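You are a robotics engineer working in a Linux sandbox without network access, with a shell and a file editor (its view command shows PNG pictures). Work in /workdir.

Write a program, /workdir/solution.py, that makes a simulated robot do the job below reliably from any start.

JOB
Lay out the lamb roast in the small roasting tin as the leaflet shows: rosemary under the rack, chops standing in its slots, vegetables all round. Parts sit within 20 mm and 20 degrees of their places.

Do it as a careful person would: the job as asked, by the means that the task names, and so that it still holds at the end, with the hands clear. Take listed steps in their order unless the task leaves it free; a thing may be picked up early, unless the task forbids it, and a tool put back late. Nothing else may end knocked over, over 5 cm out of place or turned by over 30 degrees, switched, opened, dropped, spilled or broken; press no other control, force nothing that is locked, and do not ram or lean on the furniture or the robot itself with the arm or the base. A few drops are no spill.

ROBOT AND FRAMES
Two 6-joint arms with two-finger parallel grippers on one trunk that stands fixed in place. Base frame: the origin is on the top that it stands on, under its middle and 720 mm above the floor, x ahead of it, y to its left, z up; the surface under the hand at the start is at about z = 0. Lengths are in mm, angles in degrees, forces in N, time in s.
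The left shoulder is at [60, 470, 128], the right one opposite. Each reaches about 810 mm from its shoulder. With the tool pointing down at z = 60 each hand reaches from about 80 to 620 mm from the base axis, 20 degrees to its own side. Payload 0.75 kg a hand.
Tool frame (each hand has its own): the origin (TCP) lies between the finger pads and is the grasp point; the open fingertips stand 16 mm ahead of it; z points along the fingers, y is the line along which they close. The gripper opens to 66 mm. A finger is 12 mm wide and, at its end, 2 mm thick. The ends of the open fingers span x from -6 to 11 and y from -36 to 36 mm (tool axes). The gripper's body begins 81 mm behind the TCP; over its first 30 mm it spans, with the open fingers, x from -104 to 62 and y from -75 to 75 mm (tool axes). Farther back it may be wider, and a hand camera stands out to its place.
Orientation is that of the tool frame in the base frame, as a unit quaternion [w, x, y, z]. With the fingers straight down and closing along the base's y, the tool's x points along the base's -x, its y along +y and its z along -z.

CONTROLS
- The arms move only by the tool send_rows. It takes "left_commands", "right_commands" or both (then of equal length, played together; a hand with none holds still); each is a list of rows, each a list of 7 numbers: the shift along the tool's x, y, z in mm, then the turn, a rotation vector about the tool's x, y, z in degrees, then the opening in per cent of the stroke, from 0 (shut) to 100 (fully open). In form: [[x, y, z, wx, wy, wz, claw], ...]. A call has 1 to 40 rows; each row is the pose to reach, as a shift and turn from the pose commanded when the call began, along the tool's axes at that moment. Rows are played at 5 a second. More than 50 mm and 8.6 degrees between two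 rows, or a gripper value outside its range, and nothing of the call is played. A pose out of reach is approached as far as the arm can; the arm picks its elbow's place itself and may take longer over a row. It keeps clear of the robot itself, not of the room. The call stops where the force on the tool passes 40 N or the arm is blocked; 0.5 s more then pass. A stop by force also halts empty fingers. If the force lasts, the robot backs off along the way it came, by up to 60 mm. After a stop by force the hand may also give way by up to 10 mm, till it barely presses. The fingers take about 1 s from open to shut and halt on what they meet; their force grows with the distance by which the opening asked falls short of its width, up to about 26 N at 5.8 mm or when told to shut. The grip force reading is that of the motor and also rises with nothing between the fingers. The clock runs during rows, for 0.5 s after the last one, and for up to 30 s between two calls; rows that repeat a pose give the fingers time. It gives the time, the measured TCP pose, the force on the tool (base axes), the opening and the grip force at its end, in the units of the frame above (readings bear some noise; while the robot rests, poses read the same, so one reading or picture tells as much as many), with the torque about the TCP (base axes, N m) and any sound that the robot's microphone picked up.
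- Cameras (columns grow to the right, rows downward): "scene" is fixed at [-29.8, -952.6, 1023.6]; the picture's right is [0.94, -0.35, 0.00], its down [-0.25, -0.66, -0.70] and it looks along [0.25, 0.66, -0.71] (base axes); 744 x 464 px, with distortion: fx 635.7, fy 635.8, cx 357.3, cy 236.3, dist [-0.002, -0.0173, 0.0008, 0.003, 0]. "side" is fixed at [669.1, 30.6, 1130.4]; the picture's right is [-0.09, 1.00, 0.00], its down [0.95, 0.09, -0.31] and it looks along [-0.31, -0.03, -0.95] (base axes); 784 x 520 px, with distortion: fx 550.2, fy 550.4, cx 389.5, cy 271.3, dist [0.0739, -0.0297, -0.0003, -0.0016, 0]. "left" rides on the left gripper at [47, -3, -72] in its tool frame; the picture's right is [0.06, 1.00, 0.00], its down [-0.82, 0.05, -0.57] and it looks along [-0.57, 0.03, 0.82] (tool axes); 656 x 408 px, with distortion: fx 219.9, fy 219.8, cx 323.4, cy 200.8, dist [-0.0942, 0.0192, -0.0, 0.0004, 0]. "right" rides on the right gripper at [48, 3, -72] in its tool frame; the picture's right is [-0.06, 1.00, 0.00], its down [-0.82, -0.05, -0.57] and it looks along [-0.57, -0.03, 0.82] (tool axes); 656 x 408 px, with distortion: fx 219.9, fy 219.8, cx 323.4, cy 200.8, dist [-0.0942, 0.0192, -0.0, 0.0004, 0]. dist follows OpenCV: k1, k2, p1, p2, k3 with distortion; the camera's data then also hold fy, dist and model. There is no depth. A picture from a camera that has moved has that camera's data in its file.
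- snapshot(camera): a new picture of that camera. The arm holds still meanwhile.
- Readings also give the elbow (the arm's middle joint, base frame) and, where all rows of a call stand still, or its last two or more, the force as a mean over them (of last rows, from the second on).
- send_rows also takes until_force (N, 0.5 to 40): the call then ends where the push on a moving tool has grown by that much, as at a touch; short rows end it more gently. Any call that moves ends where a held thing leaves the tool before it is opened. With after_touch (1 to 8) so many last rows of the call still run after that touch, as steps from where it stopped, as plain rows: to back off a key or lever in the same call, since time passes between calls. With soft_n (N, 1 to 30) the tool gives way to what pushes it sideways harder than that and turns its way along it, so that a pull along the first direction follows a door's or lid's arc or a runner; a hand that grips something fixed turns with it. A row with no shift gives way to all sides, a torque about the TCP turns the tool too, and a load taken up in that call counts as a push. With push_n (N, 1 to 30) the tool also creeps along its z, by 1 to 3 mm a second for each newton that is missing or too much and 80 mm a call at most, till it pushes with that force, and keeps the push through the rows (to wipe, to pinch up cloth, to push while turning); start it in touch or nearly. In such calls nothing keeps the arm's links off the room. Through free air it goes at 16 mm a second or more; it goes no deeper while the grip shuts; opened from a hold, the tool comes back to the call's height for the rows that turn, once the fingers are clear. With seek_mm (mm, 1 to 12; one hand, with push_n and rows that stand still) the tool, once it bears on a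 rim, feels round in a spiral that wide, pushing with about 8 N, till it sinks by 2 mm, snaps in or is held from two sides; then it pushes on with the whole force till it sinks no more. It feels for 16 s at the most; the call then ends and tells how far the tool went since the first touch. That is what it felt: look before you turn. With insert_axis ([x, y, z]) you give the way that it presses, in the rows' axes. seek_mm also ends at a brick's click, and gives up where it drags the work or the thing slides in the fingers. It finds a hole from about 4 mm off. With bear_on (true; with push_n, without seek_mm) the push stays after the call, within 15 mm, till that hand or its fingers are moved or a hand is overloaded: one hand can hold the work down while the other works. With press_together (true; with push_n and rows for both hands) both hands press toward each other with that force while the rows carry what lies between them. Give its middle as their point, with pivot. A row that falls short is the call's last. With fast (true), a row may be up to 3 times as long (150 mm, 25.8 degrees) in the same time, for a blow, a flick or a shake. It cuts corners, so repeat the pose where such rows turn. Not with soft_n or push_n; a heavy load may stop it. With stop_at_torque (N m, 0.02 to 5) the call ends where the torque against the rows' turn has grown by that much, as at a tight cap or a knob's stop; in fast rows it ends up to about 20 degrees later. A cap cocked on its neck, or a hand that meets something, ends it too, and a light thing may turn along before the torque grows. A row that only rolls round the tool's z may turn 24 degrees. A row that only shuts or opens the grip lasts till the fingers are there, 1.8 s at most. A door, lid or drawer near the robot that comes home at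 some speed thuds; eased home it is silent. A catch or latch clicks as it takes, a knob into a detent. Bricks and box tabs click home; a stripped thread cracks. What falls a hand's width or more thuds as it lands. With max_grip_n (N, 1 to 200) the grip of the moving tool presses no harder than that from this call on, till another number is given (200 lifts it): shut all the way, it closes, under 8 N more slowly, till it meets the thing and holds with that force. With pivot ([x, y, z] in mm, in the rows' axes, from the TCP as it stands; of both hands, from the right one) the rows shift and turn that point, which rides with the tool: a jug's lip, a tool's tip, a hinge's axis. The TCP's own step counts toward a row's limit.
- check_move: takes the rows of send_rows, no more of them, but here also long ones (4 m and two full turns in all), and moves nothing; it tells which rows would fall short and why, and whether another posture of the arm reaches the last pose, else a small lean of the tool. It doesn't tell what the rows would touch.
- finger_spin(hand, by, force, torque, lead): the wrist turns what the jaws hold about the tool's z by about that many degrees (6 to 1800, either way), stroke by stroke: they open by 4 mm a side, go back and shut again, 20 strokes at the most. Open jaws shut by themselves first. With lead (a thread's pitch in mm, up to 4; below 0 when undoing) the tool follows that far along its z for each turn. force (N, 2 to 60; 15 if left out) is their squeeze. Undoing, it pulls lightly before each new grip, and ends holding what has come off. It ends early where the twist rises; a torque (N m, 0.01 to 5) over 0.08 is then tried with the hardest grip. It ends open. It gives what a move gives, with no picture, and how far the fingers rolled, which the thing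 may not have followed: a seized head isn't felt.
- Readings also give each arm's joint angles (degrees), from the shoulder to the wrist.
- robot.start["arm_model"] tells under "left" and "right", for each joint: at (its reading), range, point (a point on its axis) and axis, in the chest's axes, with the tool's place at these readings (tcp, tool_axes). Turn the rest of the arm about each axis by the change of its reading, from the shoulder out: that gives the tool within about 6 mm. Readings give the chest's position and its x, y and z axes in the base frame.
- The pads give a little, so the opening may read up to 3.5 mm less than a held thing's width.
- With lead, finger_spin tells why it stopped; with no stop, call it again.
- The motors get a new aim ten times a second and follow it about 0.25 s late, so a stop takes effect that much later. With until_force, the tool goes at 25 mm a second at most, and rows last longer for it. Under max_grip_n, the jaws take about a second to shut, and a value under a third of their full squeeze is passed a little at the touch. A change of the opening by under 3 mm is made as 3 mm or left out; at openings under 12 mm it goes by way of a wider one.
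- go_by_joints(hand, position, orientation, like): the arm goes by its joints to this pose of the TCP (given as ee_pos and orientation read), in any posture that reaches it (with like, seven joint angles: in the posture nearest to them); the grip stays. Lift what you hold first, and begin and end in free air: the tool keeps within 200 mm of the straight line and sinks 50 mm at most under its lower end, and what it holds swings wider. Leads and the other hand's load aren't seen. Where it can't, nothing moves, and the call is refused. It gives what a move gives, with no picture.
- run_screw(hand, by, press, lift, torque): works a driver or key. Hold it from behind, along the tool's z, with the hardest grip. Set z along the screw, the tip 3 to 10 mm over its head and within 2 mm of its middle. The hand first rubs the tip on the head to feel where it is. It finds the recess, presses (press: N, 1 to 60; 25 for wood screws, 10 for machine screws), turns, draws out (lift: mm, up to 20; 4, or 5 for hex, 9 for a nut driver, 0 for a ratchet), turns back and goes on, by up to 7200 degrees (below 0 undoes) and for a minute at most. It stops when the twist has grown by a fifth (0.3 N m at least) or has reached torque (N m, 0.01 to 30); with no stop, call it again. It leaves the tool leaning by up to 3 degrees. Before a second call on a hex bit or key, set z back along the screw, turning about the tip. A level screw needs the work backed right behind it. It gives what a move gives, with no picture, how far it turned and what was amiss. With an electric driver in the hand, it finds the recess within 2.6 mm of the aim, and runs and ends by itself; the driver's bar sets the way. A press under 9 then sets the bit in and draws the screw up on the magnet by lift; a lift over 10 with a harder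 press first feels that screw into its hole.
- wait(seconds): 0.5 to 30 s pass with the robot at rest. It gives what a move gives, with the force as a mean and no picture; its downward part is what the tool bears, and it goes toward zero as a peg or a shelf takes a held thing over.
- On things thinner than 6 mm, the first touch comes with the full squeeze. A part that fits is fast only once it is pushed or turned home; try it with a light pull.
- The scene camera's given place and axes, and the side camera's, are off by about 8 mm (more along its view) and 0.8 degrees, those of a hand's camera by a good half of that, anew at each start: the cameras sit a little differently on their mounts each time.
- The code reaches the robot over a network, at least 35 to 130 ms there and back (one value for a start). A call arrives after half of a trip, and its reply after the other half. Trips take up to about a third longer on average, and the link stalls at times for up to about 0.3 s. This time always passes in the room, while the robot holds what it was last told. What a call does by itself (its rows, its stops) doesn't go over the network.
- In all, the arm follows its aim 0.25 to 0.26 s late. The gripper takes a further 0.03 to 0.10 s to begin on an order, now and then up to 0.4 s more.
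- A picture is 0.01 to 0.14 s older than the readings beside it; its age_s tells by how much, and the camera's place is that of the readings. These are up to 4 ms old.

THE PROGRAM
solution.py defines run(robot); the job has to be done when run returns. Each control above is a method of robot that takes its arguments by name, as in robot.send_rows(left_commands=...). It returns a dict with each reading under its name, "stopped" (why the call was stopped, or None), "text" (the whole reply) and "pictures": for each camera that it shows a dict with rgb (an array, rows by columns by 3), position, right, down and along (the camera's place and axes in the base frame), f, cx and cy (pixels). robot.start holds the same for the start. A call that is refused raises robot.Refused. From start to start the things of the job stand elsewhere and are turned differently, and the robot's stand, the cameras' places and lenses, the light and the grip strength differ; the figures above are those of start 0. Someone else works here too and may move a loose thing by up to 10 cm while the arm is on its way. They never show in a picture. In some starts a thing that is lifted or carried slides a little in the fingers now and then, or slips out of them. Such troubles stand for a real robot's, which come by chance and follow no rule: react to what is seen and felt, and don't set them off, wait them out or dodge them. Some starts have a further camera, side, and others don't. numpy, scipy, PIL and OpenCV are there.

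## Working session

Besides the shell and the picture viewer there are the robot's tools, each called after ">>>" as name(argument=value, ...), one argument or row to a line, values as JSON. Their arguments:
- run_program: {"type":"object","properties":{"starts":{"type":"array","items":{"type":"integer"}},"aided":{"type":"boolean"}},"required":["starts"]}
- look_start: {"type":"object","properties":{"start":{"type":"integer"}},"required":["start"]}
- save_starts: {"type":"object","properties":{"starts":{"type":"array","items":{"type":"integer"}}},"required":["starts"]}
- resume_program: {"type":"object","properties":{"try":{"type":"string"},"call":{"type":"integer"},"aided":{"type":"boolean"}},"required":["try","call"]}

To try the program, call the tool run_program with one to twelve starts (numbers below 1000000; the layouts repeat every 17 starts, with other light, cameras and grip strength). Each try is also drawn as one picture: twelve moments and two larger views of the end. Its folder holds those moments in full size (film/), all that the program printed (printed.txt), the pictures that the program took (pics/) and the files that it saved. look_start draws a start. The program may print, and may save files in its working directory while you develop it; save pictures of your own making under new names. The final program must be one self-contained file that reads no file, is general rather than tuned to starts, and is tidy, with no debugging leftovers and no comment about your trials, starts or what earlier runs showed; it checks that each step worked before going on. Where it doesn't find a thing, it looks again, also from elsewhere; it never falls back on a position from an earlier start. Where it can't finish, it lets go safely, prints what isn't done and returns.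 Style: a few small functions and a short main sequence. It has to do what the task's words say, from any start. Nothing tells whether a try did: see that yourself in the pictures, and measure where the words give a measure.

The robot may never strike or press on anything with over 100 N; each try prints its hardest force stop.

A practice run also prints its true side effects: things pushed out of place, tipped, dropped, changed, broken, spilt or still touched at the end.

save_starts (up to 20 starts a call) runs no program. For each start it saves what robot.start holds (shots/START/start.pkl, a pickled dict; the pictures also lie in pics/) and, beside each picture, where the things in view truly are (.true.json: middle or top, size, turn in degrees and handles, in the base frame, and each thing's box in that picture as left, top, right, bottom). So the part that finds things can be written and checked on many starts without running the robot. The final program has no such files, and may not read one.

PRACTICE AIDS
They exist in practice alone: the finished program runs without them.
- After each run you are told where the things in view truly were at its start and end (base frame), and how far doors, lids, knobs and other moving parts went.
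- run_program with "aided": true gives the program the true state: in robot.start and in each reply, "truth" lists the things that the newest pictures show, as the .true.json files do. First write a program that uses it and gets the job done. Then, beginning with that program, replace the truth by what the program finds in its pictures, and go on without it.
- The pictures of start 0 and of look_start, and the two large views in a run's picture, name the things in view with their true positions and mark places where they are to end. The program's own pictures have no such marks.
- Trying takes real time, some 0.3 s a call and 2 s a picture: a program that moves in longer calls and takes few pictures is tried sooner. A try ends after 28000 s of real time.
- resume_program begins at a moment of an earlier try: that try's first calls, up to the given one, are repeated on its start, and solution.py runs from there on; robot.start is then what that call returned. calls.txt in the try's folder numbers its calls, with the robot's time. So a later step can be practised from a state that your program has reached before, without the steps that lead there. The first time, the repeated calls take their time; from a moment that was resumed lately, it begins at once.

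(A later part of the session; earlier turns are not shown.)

```bash
cd /workdir; ls; wc -l solution.py; cmp solution.py dev/bak/final_025.py && echo same; python -c "import ast;ast.parse(open('solution.py').read());print('ok')"; ls runs 2>/dev/null | tail -8
```

```text
__pycache__
dev
pics
runs
shots
solution.py
start0
view
1322 solution.py
same
ok
023_start105
023_start107
024_start108
024_start111
024_start113
024_start114
024_start116
024_start117
```

>>> run_program(
  starts=[119,120,121,122,124,125,127,130,131,133],
)

```text
start 119: the program ran to its end; ended at 1684 s after 1050 calls; force stops 0; side effects: none; picture: runs/025_start119/film.png
truly, at the start (base frame, mm): small roasting tin middle [254.0, 62.0, 23.0], turned 0.0 degrees; long rosemary sprig middle [533.0, 291.0, 5.0], turned -33.0 degrees; long rosemary sprig middle [511.0, 57.0, 5.0], turned -77.0 degrees; wire chop rack middle [588.0, 428.0, 29.0], turned 168.0 degrees; lamb chop middle [231.0, 502.0, 23.0], turned -13.0 degrees; lamb chop middle [321.0, 505.0, 23.0], turned -15.0 degrees; lamb chop middle [407.0, 503.0, 23.0], turned -12.0 degrees; lamb chop middle [230.0, 352.0, 23.0], turned 167.0 degrees; lamb chop middle [307.0, 351.0, 23.0], turned 164.0 degrees; potato round middle [433.0, -231.0, 24.0], turned -164.0 degrees; potato round middle [333.0, -192.0, 24.0], turned -52.0 degrees; potato round middle [588.0, -310.0, 12.0], turned -166.0 degrees; potato round middle [499.0, -442.0, 12.0], turned -177.0 degrees; tomato half middle [301.0, -270.0, 26.0], turned -93.0 degrees; tomato half middle [262.0, -353.0, 26.0], turned 82.0 degrees; tomato half middle [171.0, -325.0, 14.0], turned 4.0 degrees
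truly, at the end (base frame, mm): small roasting tin middle [254.0, 62.0, 23.0], turned 0.0 degrees; long rosemary sprig middle [253.0, 87.0, 9.0], turned -174.0 degrees; long rosemary sprig middle [256.0, 46.0, 9.0], turned -180.0 degrees; wire chop rack middle [257.0, 60.0, 33.0], turned -177.0 degrees; lamb chop middle [321.0, 62.0, 82.0], turned -177.0 degrees; lamb chop middle [259.0, 60.0, 82.0], turned -177.0 degrees; lamb chop middle [289.0, 62.0, 82.0], turned -177.0 degrees; lamb chop middle [193.0, 58.0, 82.0], turned -177.0 degrees; lamb chop middle [228.0, 58.0, 82.0], turned -176.0 degrees; potato round middle [136.0, 148.0, 16.0], turned -85.0 degrees; potato round middle [377.0, -17.0, 16.0], turned -135.0 degrees; potato round middle [129.0, -16.0, 16.0], turned 62.0 degrees; potato round middle [375.0, 143.0, 16.0], turned -87.0 degrees; tomato half middle [314.0, 144.0, 18.0], turned -149.0 degrees; tomato half middle [315.0, -14.0, 18.0], turned -8.0 degrees; tomato half middle [195.0, 141.0, 18.0], turned 117.0 degrees
The roast is laid out.

start 120: the program ran to its end; ended at 1378 s after 859 calls; force stops 0; side effects: none; picture: runs/025_start120/film.png
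truly, at the start (base frame, mm): small roasting tin middle [299.0, -14.0, 23.0], turned 178.0 degrees; long rosemary sprig middle [126.0, 267.0, 5.0], turned 48.0 degrees; long rosemary sprig middle [525.0, 19.0, 5.0], turned 77.0 degrees; wire chop rack middle [583.0, 269.0, 29.0], turned -72.0 degrees; lamb chop middle [251.0, 372.0, 23.0], turned -7.0 degrees; lamb chop middle [340.0, 384.0, 23.0], turned -9.0 degrees; lamb chop middle [426.0, 392.0, 23.0], turned -6.0 degrees; lamb chop middle [265.0, 223.0, 23.0], turned 173.0 degrees; lamb chop middle [342.0, 230.0, 23.0], turned 170.0 degrees; potato round middle [509.0, -375.0, 24.0], turned 58.0 degrees; potato round middle [240.0, -328.0, 24.0], turned 114.0 degrees; potato round middle [387.0, -538.0, 12.0], turned 16.0 degrees; potato round middle [577.0, -474.0, 12.0], turned 4.0 degrees; tomato half middle [407.0, -289.0, 26.0], turned -34.0 degrees; tomato half middle [134.0, -207.0, 14.0], turned -11.0 degrees; tomato half middle [517.0, -108.0, 14.0], turned -117.0 degrees
truly, at the end (base frame, mm): small roasting tin middle [299.0, -13.0, 23.0], turned 178.0 degrees; long rosemary sprig middle [296.0, -31.0, 9.0], turned -5.0 degrees; long rosemary sprig middle [298.0, 2.0, 9.0], turned -2.0 degrees; wire chop rack middle [299.0, -16.0, 33.0], turned 177.0 degrees; lamb chop middle [269.0, -13.0, 82.0], turned -2.0 degrees; lamb chop middle [328.0, -16.0, 82.0], turned -1.0 degrees; lamb chop middle [238.0, -12.0, 82.0], turned -2.0 degrees; lamb chop middle [298.0, -13.0, 82.0], turned -2.0 degrees; lamb chop middle [360.0, -15.0, 82.0], turned -3.0 degrees; potato round middle [180.0, 74.0, 16.0], turned 177.0 degrees; potato round middle [417.0, -95.0, 16.0], turned 171.0 degrees; potato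 round middle [173.0, -88.0, 16.0], turned -19.0 degrees; potato round middle [428.0, 66.0, 16.0], turned 46.0 degrees; tomato half middle [236.0, -90.0, 18.0], turned 11.0 degrees; tomato half middle [357.0, -93.0, 18.0], turned -117.0 degrees; tomato half middle [363.0, 64.0, 18.0], turned -75.0 degrees
The roast is laid out.

start 121: the program ran to its end; ended at 1361 s after 903 calls; force stops 0; side effects: none; picture: runs/025_start121/film.png
truly, at the start (base frame, mm): small roasting tin middle [224.0, -218.0, 23.0], turned -180.0 degrees; long rosemary sprig middle [539.0, -25.0, 5.0], turned 177.0 degrees; long rosemary sprig middle [480.0, -211.0, 5.0], turned -31.0 degrees; wire chop rack middle [555.0, 109.0, 29.0], turned 170.0 degrees; lamb chop middle [208.0, 199.0, 23.0], turned -15.0 degrees; lamb chop middle [298.0, 198.0, 23.0], turned -17.0 degrees; lamb chop middle [383.0, 194.0, 23.0], turned -14.0 degrees; lamb chop middle [201.0, 49.0, 23.0], turned 165.0 degrees; lamb chop middle [278.0, 45.0, 23.0], turned 162.0 degrees; potato round middle [532.0, -408.0, 12.0], turned -177.0 degrees; potato round middle [593.0, -559.0, 12.0], turned -96.0 degrees; potato round middle [169.0, -712.0, 12.0], turned 167.0 degrees; potato round middle [532.0, -291.0, 12.0], turned 102.0 degrees; tomato half middle [422.0, -735.0, 14.0], turned -175.0 degrees; tomato half middle [292.0, -738.0, 14.0], turned -6.0 degrees; tomato half middle [377.0, -581.0, 26.0], turned -78.0 degrees
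truly, at the end (base frame, mm): small roasting tin middle [223.0, -222.0, 23.0], turned 180.0 degrees; long rosemary sprig middle [218.0, -208.0, 9.0], turned 0.0 degrees; long rosemary sprig middle [220.0, -241.0, 9.0], turned -1.0 degrees; wire chop rack middle [220.0, -224.0, 33.0], turned 180.0 degrees; lamb chop middle [156.0, -225.0, 82.0], turned 1.0 degrees; lamb chop middle [218.0, -224.0, 82.0], turned -2.0 degrees; lamb chop middle [186.0, -223.0, 82.0], turned 0.0 degrees; lamb chop middle [253.0, -225.0, 82.0], turned 1.0 degrees; lamb chop middle [284.0, -225.0, 82.0], turned 0.0 degrees; potato round middle [99.0, -141.0, 16.0], turned -54.0 degrees; potato round middle [341.0, -145.0, 16.0], turned -35.0 degrees; potato round middle [98.0, -298.0, 16.0], turned -96.0 degrees; potato round middle [342.0, -303.0, 16.0], turned -32.0 degrees; tomato half middle [283.0, -144.0, 18.0], turned -158.0 degrees; tomato half middle [160.0, -144.0, 18.0], turned -33.0 degrees; tomato half middle [160.0, -301.0, 18.0], turned 105.0 degrees
The roast is laid out.

start 122: the program ran to its end; ended at 1474 s after 933 calls; force stops 0; side effects: none; picture: runs/025_start122/film.png
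truly, at the start (base frame, mm): small roasting tin middle [298.0, -58.0, 23.0], turned 3.0 degrees; long rosemary sprig middle [125.0, 154.0, 5.0], turned -104.0 degrees; long rosemary sprig middle [431.0, 234.0, 17.0], turned -90.0 degrees; wire chop rack middle [570.0, 363.0, 29.0], turned -1.0 degrees; lamb chop middle [235.0, 385.0, 23.0], turned -13.0 degrees; lamb chop middle [325.0, 387.0, 23.0], turned -15.0 degrees; lamb chop middle [411.0, 385.0, 23.0], turned -12.0 degrees; lamb chop middle [233.0, 235.0, 23.0], turned 167.0 degrees; lamb chop middle [310.0, 234.0, 23.0], turned 164.0 degrees; potato round middle [310.0, -447.0, 24.0], turned -107.0 degrees; potato round middle [449.0, -541.0, 12.0], turned -156.0 degrees; potato round middle [174.0, -356.0, 19.0], turned 76.0 degrees; potato round middle [533.0, -297.0, 19.0], turned 104.0 degrees; tomato half middle [315.0, -538.0, 14.0], turned -36.0 degrees; tomato half middle [548.0, -412.0, 14.0], turned 129.0 degrees; tomato half middle [296.0, -342.0, 26.0], turned 46.0 degrees
truly, at the end (base frame, mm): small roasting tin middle [298.0, -58.0, 23.0], turned 3.0 degrees; long rosemary sprig middle [294.0, -42.0, 9.0], turned 3.0 degrees; long rosemary sprig middle [298.0, -81.0, 9.0], turned 5.0 degrees; wire chop rack middle [295.0, -59.0, 33.0], turned 3.0 degrees; lamb chop middle [263.0, -67.0, 82.0], turned 3.0 degrees; lamb chop middle [325.0, -58.0, 82.0], turned 3.0 degrees; lamb chop middle [233.0, -62.0, 82.0], turned 5.0 degrees; lamb chop middle [359.0, -59.0, 82.0], turned 4.0 degrees; lamb chop middle [293.0, -58.0, 82.0], turned 3.0 degrees; potato round middle [180.0, -145.0, 16.0], turned 155.0 degrees; potato round middle [425.0, -132.0, 16.0], turned -119.0 degrees; potato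 round middle [415.0, 30.0, 16.0], turned -148.0 degrees; potato round middle [171.0, 15.0, 16.0], turned -112.0 degrees; tomato half middle [233.0, 18.0, 18.0], turned 104.0 degrees; tomato half middle [355.0, 23.0, 18.0], turned -163.0 degrees; tomato half middle [241.0, -143.0, 18.0], turned -35.0 degrees
The roast is laid out.

start 124: the program ran to its end; ended at 1554 s after 1002 calls; force stops 0; side effects: none; picture: runs/025_start124/film.png
truly, at the start (base frame, mm): small roasting tin middle [340.0, 60.0, 23.0], turned -90.0 degrees; long rosemary sprig middle [121.0, 227.0, 5.0], turned -67.0 degrees; long rosemary sprig middle [425.0, 399.0, 17.0], turned 1.0 degrees; wire chop rack middle [599.0, 413.0, 29.0], turned -18.0 degrees; lamb chop middle [238.0, 520.0, 23.0], turned -15.0 degrees; lamb chop middle [328.0, 520.0, 23.0], turned -17.0 degrees; lamb chop middle [414.0, 515.0, 23.0], turned -14.0 degrees; lamb chop middle [231.0, 370.0, 23.0], turned 165.0 degrees; lamb chop middle [308.0, 367.0, 23.0], turned 162.0 degrees; potato round middle [162.0, 63.0, 12.0], turned 7.0 degrees; potato round middle [143.0, -325.0, 12.0], turned -158.0 degrees; potato round middle [400.0, -444.0, 12.0], turned 46.0 degrees; potato round middle [545.0, -397.0, 19.0], turned -3.0 degrees; tomato half middle [290.0, -305.0, 26.0], turned -166.0 degrees; tomato half middle [140.0, -233.0, 14.0], turned -2.0 degrees; tomato half middle [517.0, -8.0, 14.0], turned -64.0 degrees
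truly, at the end (base frame, mm): small roasting tin middle [342.0, 59.0, 23.0], turned -91.0 degrees; long rosemary sprig middle [358.0, 60.0, 9.0], turned -91.0 degrees; long rosemary sprig middle [315.0, 60.0, 9.0], turned -89.0 degrees; wire chop rack middle [342.0, 61.0, 33.0], turned -90.0 degrees; lamb chop middle [340.0, 125.0, 82.0], turned -89.0 degrees; lamb chop middle [341.0, 94.0, 82.0], turned -88.0 degrees; lamb chop middle [341.0, 62.0, 82.0], turned -90.0 degrees; lamb chop middle [345.0, -1.0, 82.0], turned -88.0 degrees; lamb chop middle [345.0, 32.0, 82.0], turned -90.0 degrees; potato round middle [262.0, 182.0, 16.0], turned 65.0 degrees; potato round middle [262.0, -63.0, 16.0], turned -110.0 degrees; potato round middle [423.0, 180.0, 16.0], turned -28.0 degrees; potato round middle [422.0, -63.0, 16.0], turned -9.0 degrees; tomato half middle [263.0, 120.0, 18.0], turned -81.0 degrees; tomato half middle [262.0, -2.0, 18.0], turned 176.0 degrees; tomato half middle [422.0, 115.0, 18.0], turned 116.0 degrees
The roast is laid out.

start 125: the program ran to its end; ended at 1775 s after 1075 calls; force stops 0; side effects: none; picture: runs/025_start125/film.png
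truly, at the start (base frame, mm): small roasting tin middle [340.0, 60.0, 23.0], turned -90.0 degrees; long rosemary sprig middle [103.0, 160.0, 5.0], turned -136.0 degrees; long rosemary sprig middle [438.0, 364.0, 17.0], turned -90.0 degrees; wire chop rack middle [594.0, 408.0, 29.0], turned 33.0 degrees; lamb chop middle [242.0, 516.0, 23.0], turned -13.0 degrees; lamb chop middle [332.0, 518.0, 23.0], turned -15.0 degrees; lamb chop middle [418.0, 516.0, 23.0], turned -12.0 degrees; lamb chop middle [239.0, 366.0, 23.0], turned 167.0 degrees; lamb chop middle [316.0, 365.0, 23.0], turned 164.0 degrees; potato round middle [543.0, -56.0, 12.0], turned 30.0 degrees; potato round middle [317.0, -155.0, 24.0], turned 135.0 degrees; potato round middle [540.0, -198.0, 20.0], turned 167.0 degrees; potato round middle [575.0, -277.0, 12.0], turned 157.0 degrees; tomato half middle [490.0, -272.0, 26.0], turned 77.0 degrees; tomato half middle [535.0, -129.0, 17.0], turned -3.0 degrees; tomato half middle [405.0, -270.0, 26.0], turned 150.0 degrees
truly, at the end (base frame, mm): small roasting tin middle [340.0, 60.0, 23.0], turned -90.0 degrees; long rosemary sprig middle [357.0, 61.0, 9.0], turned -90.0 degrees; long rosemary sprig middle [308.0, 59.0, 9.0], turned -81.0 degrees; wire chop rack middle [340.0, 60.0, 33.0], turned 91.0 degrees; lamb chop middle [337.0, 124.0, 82.0], turned -89.0 degrees; lamb chop middle [340.0, 91.0, 82.0], turned -90.0 degrees; lamb chop middle [339.0, 61.0, 82.0], turned -88.0 degrees; lamb chop middle [341.0, 30.0, 82.0], turned -89.0 degrees; lamb chop middle [345.0, -4.0, 82.0], turned -92.0 degrees; potato round middle [421.0, -62.0, 16.0], turned -69.0 degrees; potato round middle [266.0, 183.0, 16.0], turned -108.0 degrees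; potato round middle [261.0, -59.0, 16.0], turned -109.0 degrees; potato round middle [420.0, 183.0, 16.0], turned -161.0 degrees; tomato half middle [260.0, -1.0, 18.0], turned 66.0 degrees; tomato half middle [261.0, 122.0, 18.0], turned -54.0 degrees; tomato half middle [421.0, 122.0, 18.0], turned -153.0 degrees
The roast is laid out.

start 127: the program ran to its end; ended at 1522 s after 929 calls; force stops 0; side effects: none; picture: runs/025_start127/film.png
truly, at the start (base frame, mm): small roasting tin middle [383.0, -82.0, 23.0], turned -3.0 degrees; long rosemary sprig middle [417.0, 198.0, 17.0], turned -174.0 degrees; long rosemary sprig middle [379.0, 103.0, 5.0], turned -162.0 degrees; wire chop rack middle [552.0, 277.0, 29.0], turned 109.0 degrees; lamb chop middle [217.0, 403.0, 23.0], turned -11.0 degrees; lamb chop middle [307.0, 408.0, 23.0], turned -13.0 degrees; lamb chop middle [393.0, 409.0, 23.0], turned -10.0 degrees; lamb chop middle [221.0, 252.0, 23.0], turned 169.0 degrees; lamb chop middle [298.0, 254.0, 23.0], turned 166.0 degrees; potato round middle [286.0, -376.0, 24.0], turned 83.0 degrees; potato round middle [556.0, -360.0, 12.0], turned -13.0 degrees; potato round middle [564.0, -506.0, 12.0], turned 134.0 degrees; tomato half middle [134.0, -201.0, 14.0], turned 66.0 degrees; tomato half middle [226.0, -282.0, 26.0], turned -113.0 degrees; tomato half middle [227.0, -464.0, 26.0], turned 2.0 degrees; tomato half middle [498.0, -277.0, 26.0], turned 109.0 degrees
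truly, at the end (base frame, mm): small roasting tin middle [382.0, -83.0, 23.0], turned -3.0 degrees; long rosemary sprig middle [375.0, -101.0, 9.0], turned -3.0 degrees; long rosemary sprig middle [383.0, -68.0, 9.0], turned -3.0 degrees; wire chop rack middle [378.0, -81.0, 33.0], turned -2.0 degrees; lamb chop middle [315.0, -80.0, 82.0], turned -3.0 degrees; lamb chop middle [438.0, -81.0, 82.0], turned -3.0 degrees; lamb chop middle [347.0, -82.0, 82.0], turned -1.0 degrees; lamb chop middle [407.0, -81.0, 82.0], turned -2.0 degrees; lamb chop middle [376.0, -74.0, 82.0], turned -2.0 degrees; potato round middle [510.0, -10.0, 16.0], turned -140.0 degrees; potato round middle [255.0, -157.0, 16.0], turned -27.0 degrees; potato round middle [263.0, 4.0, 16.0], turned 100.0 degrees; potato round middle [499.0, -170.0, 16.0], turned 129.0 degrees; tomato half middle [439.0, -167.0, 18.0], turned -47.0 degrees; tomato half middle [316.0, -160.0, 18.0], turned 140.0 degrees; tomato half middle [448.0, -5.0, 18.0], turned -162.0 degrees
The roast is laid out.

start 130: the program ran to its end; ended at 1649 s after 1022 calls; force stops 0; side effects: none; picture: runs/025_start130/film.png
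truly, at the start (base frame, mm): small roasting tin middle [311.0, 49.0, 23.0], turned -96.0 degrees; long rosemary sprig middle [406.0, 290.0, 17.0], turned -158.0 degrees; long rosemary sprig middle [546.0, 482.0, 5.0], turned 141.0 degrees; wire chop rack middle [595.0, 367.0, 29.0], turned -8.0 degrees; lamb chop middle [222.0, 482.0, 23.0], turned -11.0 degrees; lamb chop middle [311.0, 487.0, 23.0], turned -13.0 degrees; lamb chop middle [397.0, 488.0, 23.0], turned -10.0 degrees; lamb chop middle [224.0, 332.0, 23.0], turned 169.0 degrees; lamb chop middle [301.0, 333.0, 23.0], turned 166.0 degrees; potato round middle [163.0, -317.0, 12.0], turned -36.0 degrees; potato round middle [325.0, -190.0, 24.0], turned -50.0 degrees; potato round middle [596.0, -272.0, 12.0], turned 64.0 degrees; potato round middle [559.0, -406.0, 12.0], turned -95.0 degrees; tomato half middle [181.0, -210.0, 17.0], turned 107.0 degrees; tomato half middle [255.0, -441.0, 14.0], turned 180.0 degrees; tomato half middle [525.0, -179.0, 26.0], turned 71.0 degrees
truly, at the end (base frame, mm): small roasting tin middle [312.0, 49.0, 23.0], turned -96.0 degrees; long rosemary sprig middle [290.0, 53.0, 9.0], turned -94.0 degrees; long rosemary sprig middle [327.0, 50.0, 9.0], turned -95.0 degrees; wire chop rack middle [310.0, 50.0, 33.0], turned 84.0 degrees; lamb chop middle [314.0, 115.0, 82.0], turned -95.0 degrees; lamb chop middle [302.0, -10.0, 82.0], turned -95.0 degrees; lamb chop middle [313.0, 83.0, 82.0], turned -96.0 degrees; lamb chop middle [307.0, 51.0, 82.0], turned -95.0 degrees; lamb chop middle [306.0, 20.0, 82.0], turned -95.0 degrees; potato round middle [403.0, 164.0, 16.0], turned 108.0 degrees; potato round middle [221.0, -68.0, 16.0], turned -106.0 degrees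; potato round middle [378.0, -81.0, 16.0], turned -4.0 degrees; potato round middle [243.0, 180.0, 16.0], turned 163.0 degrees; tomato half middle [236.0, 115.0, 18.0], turned -31.0 degrees; tomato half middle [387.0, -20.0, 18.0], turned 144.0 degrees; tomato half middle [399.0, 102.0, 18.0], turned 72.0 degrees
The roast is laid out.

start 131: the program ran to its end; ended at 1668 s after 1035 calls; force stops 0; side effects: none; picture: runs/025_start131/film.png
truly, at the start (base frame, mm): small roasting tin middle [342.0, -24.0, 23.0], turned -90.0 degrees; long rosemary sprig middle [401.0, 242.0, 17.0], turned 90.0 degrees; long rosemary sprig middle [532.0, 22.0, 5.0], turned -118.0 degrees; wire chop rack middle [580.0, 197.0, 29.0], turned 11.0 degrees; lamb chop middle [222.0, 409.0, 23.0], turned -12.0 degrees; lamb chop middle [312.0, 412.0, 23.0], turned -14.0 degrees; lamb chop middle [398.0, 411.0, 23.0], turned -11.0 degrees; lamb chop middle [222.0, 259.0, 23.0], turned 168.0 degrees; lamb chop middle [299.0, 259.0, 23.0], turned 165.0 degrees; potato round middle [516.0, -377.0, 24.0], turned 98.0 degrees; potato round middle [165.0, -175.0, 12.0], turned 27.0 degrees; potato round middle [222.0, -517.0, 19.0], turned -54.0 degrees; potato round middle [530.0, -121.0, 12.0], turned -161.0 degrees; tomato half middle [492.0, -303.0, 26.0], turned 80.0 degrees; tomato half middle [345.0, -285.0, 26.0], turned -16.0 degrees; tomato half middle [333.0, -405.0, 26.0], turned -36.0 degrees
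truly, at the end (base frame, mm): small roasting tin middle [338.0, -26.0, 23.0], turned -90.0 degrees; long rosemary sprig middle [308.0, -21.0, 9.0], turned -80.0 degrees; long rosemary sprig middle [360.0, -24.0, 9.0], turned -90.0 degrees; wire chop rack middle [332.0, -21.0, 33.0], turned 91.0 degrees; lamb chop middle [333.0, 42.0, 82.0], turned -93.0 degrees; lamb chop middle [333.0, -19.0, 82.0], turned -90.0 degrees; lamb chop middle [330.0, 12.0, 82.0], turned -90.0 degrees; lamb chop middle [331.0, -85.0, 82.0], turned -89.0 degrees; lamb chop middle [331.0, -52.0, 82.0], turned -89.0 degrees; potato round middle [422.0, 100.0, 16.0], turned 114.0 degrees; potato round middle [263.0, 97.0, 16.0], turned -30.0 degrees; potato round middle [424.0, -148.0, 16.0], turned -6.0 degrees; potato round middle [263.0, -146.0, 16.0], turned 125.0 degrees; tomato half middle [422.0, -86.0, 18.0], turned -45.0 degrees; tomato half middle [263.0, -85.0, 18.0], turned -26.0 degrees; tomato half middle [261.0, 37.0, 18.0], turned 134.0 degrees
Looking again: the fingers did not get round the sprig
The roast is laid out.

start 133: the program ran to its end; ended at 1586 s after 1013 calls; force stops 0; side effects: none; picture: runs/025_start133/film.png
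truly, at the start (base frame, mm): small roasting tin middle [328.0, 54.0, 23.0], turned -91.0 degrees; long rosemary sprig middle [550.0, 464.0, 5.0], turned -47.0 degrees; long rosemary sprig middle [50.0, 280.0, 5.0], turned 106.0 degrees; wire chop rack middle [531.0, 254.0, 29.0], turned -86.0 degrees; lamb chop middle [242.0, 507.0, 23.0], turned -15.0 degrees; lamb chop middle [332.0, 505.0, 23.0], turned -17.0 degrees; lamb chop middle [418.0, 500.0, 23.0], turned -14.0 degrees; lamb chop middle [234.0, 356.0, 23.0], turned 165.0 degrees; lamb chop middle [311.0, 353.0, 23.0], turned 162.0 degrees; potato round middle [140.0, -224.0, 12.0], turned -21.0 degrees; potato round middle [518.0, -160.0, 24.0], turned -137.0 degrees; potato round middle [151.0, -9.0, 12.0], turned -12.0 degrees; potato round middle [526.0, 4.0, 12.0], turned -106.0 degrees; tomato half middle [225.0, -223.0, 26.0], turned -11.0 degrees; tomato half middle [276.0, -350.0, 26.0], turned 132.0 degrees; tomato half middle [475.0, -447.0, 14.0], turned -84.0 degrees
truly, at the end (base frame, mm): small roasting tin middle [327.0, 55.0, 23.0], turned -90.0 degrees; long rosemary sprig middle [305.0, 55.0, 9.0], turned -84.0 degrees; long rosemary sprig middle [341.0, 57.0, 9.0], turned -89.0 degrees; wire chop rack middle [318.0, 60.0, 33.0], turned 92.0 degrees; lamb chop middle [314.0, 123.0, 82.0], turned -85.0 degrees; lamb chop middle [316.0, 62.0, 82.0], turned -88.0 degrees; lamb chop middle [316.0, 93.0, 82.0], turned -87.0 degrees; lamb chop middle [317.0, -3.0, 82.0], turned -91.0 degrees; lamb chop middle [317.0, 31.0, 82.0], turned -87.0 degrees; potato round middle [246.0, -68.0, 16.0], turned 132.0 degrees; potato round middle [408.0, -70.0, 16.0], turned 152.0 degrees;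 potato round middle [246.0, 180.0, 16.0], turned 53.0 degrees; potato round middle [408.0, 175.0, 16.0], turned -11.0 degrees; tomato half middle [247.0, 113.0, 18.0], turned -136.0 degrees; tomato half middle [407.0, 116.0, 18.0], turned -120.0 degrees; tomato half middle [247.0, -4.0, 18.0], turned -53.0 degrees
The roast is laid out.
```

```bash
cd /workdir/dev; cat t_final.py | head -60; nproc
```

```text
# end state of unaided runs, rebuilt from their pictures alone
from load import *
import json
SEAT={}
for side,pos,ax in(('left',(47.4,-2.85,-71.1),[[.06,1,0],[-.82,.05,-.57],[-.57,.03,.82]]),('right',(47.55,2.8,-71.6),[[-.06,1,0],[-.82,-.05,-.57],[-.57,-.03,.82]])):
    V,_,_=runviews('022_start100',range(52));SEAT[side]=[v.seat for v in V.values() if v.side==side][0]
def view(f,flaws):
    side=f.split('_')[-1][:-4];j=json.load(open(f[:-3]+'json'));j['rgb']=cv2.imread(f)[...,::-1].copy()
    told=shift(*j['position']);told[:3,:3]=Rotation.from_matrix(np.transpose([j[a] for a in('right','down','along')])).as_matrix()
    return View(side,inverse(side,told@np.linalg.inv(SEAT[side])),j,flaws[side])
for run in sys.argv[1:]:
    F=[f for f in sorted(glob.glob(f'/workdir/runs/{run}/pics/*.png'),key=lambda f:int(f.split('/')[-1].split('_')[0])) if '/000_' not in f]
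    V=[view(f,dict(left=np.zeros(15),right=np.zeros(15))) for f in F[:22]];fl=calibrate(V)
    G={s:white_balance([v for v in V if v.side==s]) for s in SHOULDER};E=[view(f,fl) for f in F[-6:]]
    for v in V+E: v.rgb=(v.rgb*G[v.side]).astype('u1')
    tin=likeliest(locate(TIN,p,V) for p in seeds(TIN,V,(345,-70),345,760,3));tin=fit(TIN,tin.pose,E,(3,3,1,0,0,1));out=[]
    im=ortho(E,plane(tin.pose@shift(z=25),185,145,1),3);im=(255*(im/255)**.7).astype('u1')
    for pl in LAYOUT:
        if pl.kind.convex:
            cv2.drawMarker(im,(int(185+pl.pose[0,3]),int(145+pl.pose[1,3])),(0,0,255),0,12)
            g=tin.pose@pl.pose;p=fit(pl.kind,g,E,(5,5,1.5,0,0,6));d=step_between(g,p.pose);out.append('%s%.0f'%(pl.kind.name[:2],length(d[:2]))+('/%.0f'%abs(d[5]) if pl.kind is PEPPER else '')+('?' if p.belief<.9 else ''))
    print(run,*out,flush=True);cv2.imwrite(f'/workdir/view/end_{run}.png',im[::-1,:,::-1])
2
```

```bash
cd /workdir/dev; for s in 119 120 121 122 124 125 127 130 131 133; do (timeout 560 python t_final.py 025_start$s > /tmp/fin_$s.txt 2>&1 &) ; done; sleep 5; while pgrep -f t_final.py >/dev/null; do sleep 3; done; for s in 119 120 121 122 124 125 127 130 131 133; do echo "== $s"; cat /tmp/fin_$s.txt; done
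```

```text
== 119
025_start119 po5 po8 po2 po1 to2 to3 to2 to2 pe3/1 pe6/0 on3 on4
== 120
025_start120 po6 po2 po4 po1 to1 to1 to3 to0 pe4/2 pe1/2 on0 on3
== 121
025_start121 po5 po1 po3 po5 to2 to3 to2 to3 pe7/1 pe4/0 on2 on6
== 122
025_start122 po1 po1 po2 po1 to2 to1 to1 to2 pe1/4 pe1/0 on1 on2
== 124
025_start124 po1 po1 po1 po1 to6 to1 to4 to1 pe3/1 pe4/1 on3 on4
== 125
025_start125 po1 po3 po1 po6 to1 to1 to1 to1 pe0/2 pe4/1 on2 on2
== 127
025_start127 po3 po1 po2 po0 to2 to0 to2 to1 pe1/3 pe6/1 on4 on1
== 130
025_start130 po1 po5 po2 po2 to1 to2 to1 to5 pe5/1 pe8/4 on1 on1
== 131
025_start131 po6 po6 po5 po4 to4 to5 to4 to2 pe2/0 pe9/3 on4 on4
== 133
025_start133 po2 po1 po2 po1 to2 to2 to0 to4 pe6/3 pe7/4 on2 on1
```

```bash
cd /workdir/view; python -c "
import cv2,numpy as np
S=[119,120,121,122,124,125,127,130,131,133]
I=[cv2.imread(f'end_025_start{s}.png') for s in S]
for i,s in zip(I,S): cv2.putText(i,str(s),(5,20),0,.6,(0,255,255),2)
I+= [np.zeros_like(I[0])]*2
cv2.imwrite('ends025.png',np.vstack([np.hstack(I[k*4:k*4+4]) for k in range(3)]))
"; ls /workdir/runs/025_start131; cat /workdir/runs/025_start131/printed.txt | head; grep -n "LAYOUT" -A22 /workdir/solution.py | sed -n 1,60p
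```

```text
calls.txt
film
film.png
pics
printed.txt
solution.py
Looking again: the fingers did not get round the sprig
The roast is laid out.
956:LAYOUT = ([Place(SPRIG, FLOOR @ shift(0, y)) for y in (-14, 16)] + [Place(RACK, FLOOR)]
957-          + [Place(STANDING_CHOP, shift(x, 0, 24.5)) for x in (62, 31, 0, -31, -62)]
958-          + [Place(POTATO, FLOOR @ shift(x, y)) for x in (-122, 122) for y in (-80, 80)]
959-          + [Place(TOMATO, FLOOR @ shift(x, y)) for x in (-61, 61) for y in (-80, 80)]
960-          + [Place(PEPPER, FLOOR @ shift(0, y) @ turn(Z, 45)) for y in (-80, 80)]
961-          + [Place(ONION, FLOOR @ shift(x, 0)) for x in (-122, 122)])
962-
963-
964-def elsewhere(joints):
965-    """Joint angles for much the same view from another side."""
966-    return joints + np.random.uniform(-1, 1, 6) * [4, 0, 0, 4, 0, 10]
967-
968-
969-def survey(arms, stations):
970-    """Picture the whole table with both hand cameras, calibrate the arms by it and return the views."""
971-    views = []
972-    arms[1].swing(PARK)
973-    for arm in arms:
974-        arm.gains = np.ones(3)
975-        for joints in stations:
976-            with suppress(Setback):
977-                arm.swing(joints)
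978-            views.append(arm.look())
--
1021:        place = min((place for place in LAYOUT if place.kind is part.kind), key=miss, default=None)
1022-        return place if place and max(miss(place)) < (part.kind.leeway if part is self.newest else TOLERANCE) else None
1023-
1024-    def open_places(self):
1025-        filled = [self.place_of(part) for part in self.parts]
1026:        return [place for place in LAYOUT if place not in filled]
1027-
1028-    def work_left(self):
1029-        """The open places that can still be filled: a rack with chops in it has to stay where it is."""
1030-        loaded = not all(map(self.empty_rack, self.all(RACK)))
1031-        return [place for place in self.open_places() if place.kind is not RACK or not loaded]
1032-
1033-    def loose(self, kind):
1034-        return [part for part in self.all(kind) if not self.place_of(part)]
1035-
1036-    def travel(self, arm, joints, held=None):
1037-        """Bring an arm to joint angles, clear of everything; the other arm makes way first."""
1038-        for other in self.arms:
1039-            if other is not arm and np.abs(other.joints - PARK).max() > 8:
1040-                other.swing(*plan_route(other, self.room(), PARK, hand(STROKE)))
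1041-        spheres = hand(max(arm.gap, arm.opening))
1042-        if held:
1043-            load = apply(np.linalg.inv(arm.pose), held.points[::max(1, len(held.points) // 40)])
1044-            spheres = np.r_[spheres, np.c_[load, np.zeros(len(load))]]
1045-        arm.swing(*plan_route(arm, self.room(held), joints, spheres))
1046-
1047-    def look_at(self, arm, part, grasp):
1048-        self.travel(arm, plan_vantage(arm, self.room(), part, part.pose @ grasp))
--
1137:        if any(part.kind is TIN for part in parts) and len(parts) > len(LAYOUT) - 4:
1138-            return Table(arms, views, parts)
1139-    raise Setback("the tin and its parts were not found", arms[0].pose)
1140-
1141-
1142-# ---------------------------------------------------------------- moving the parts
1143-
```

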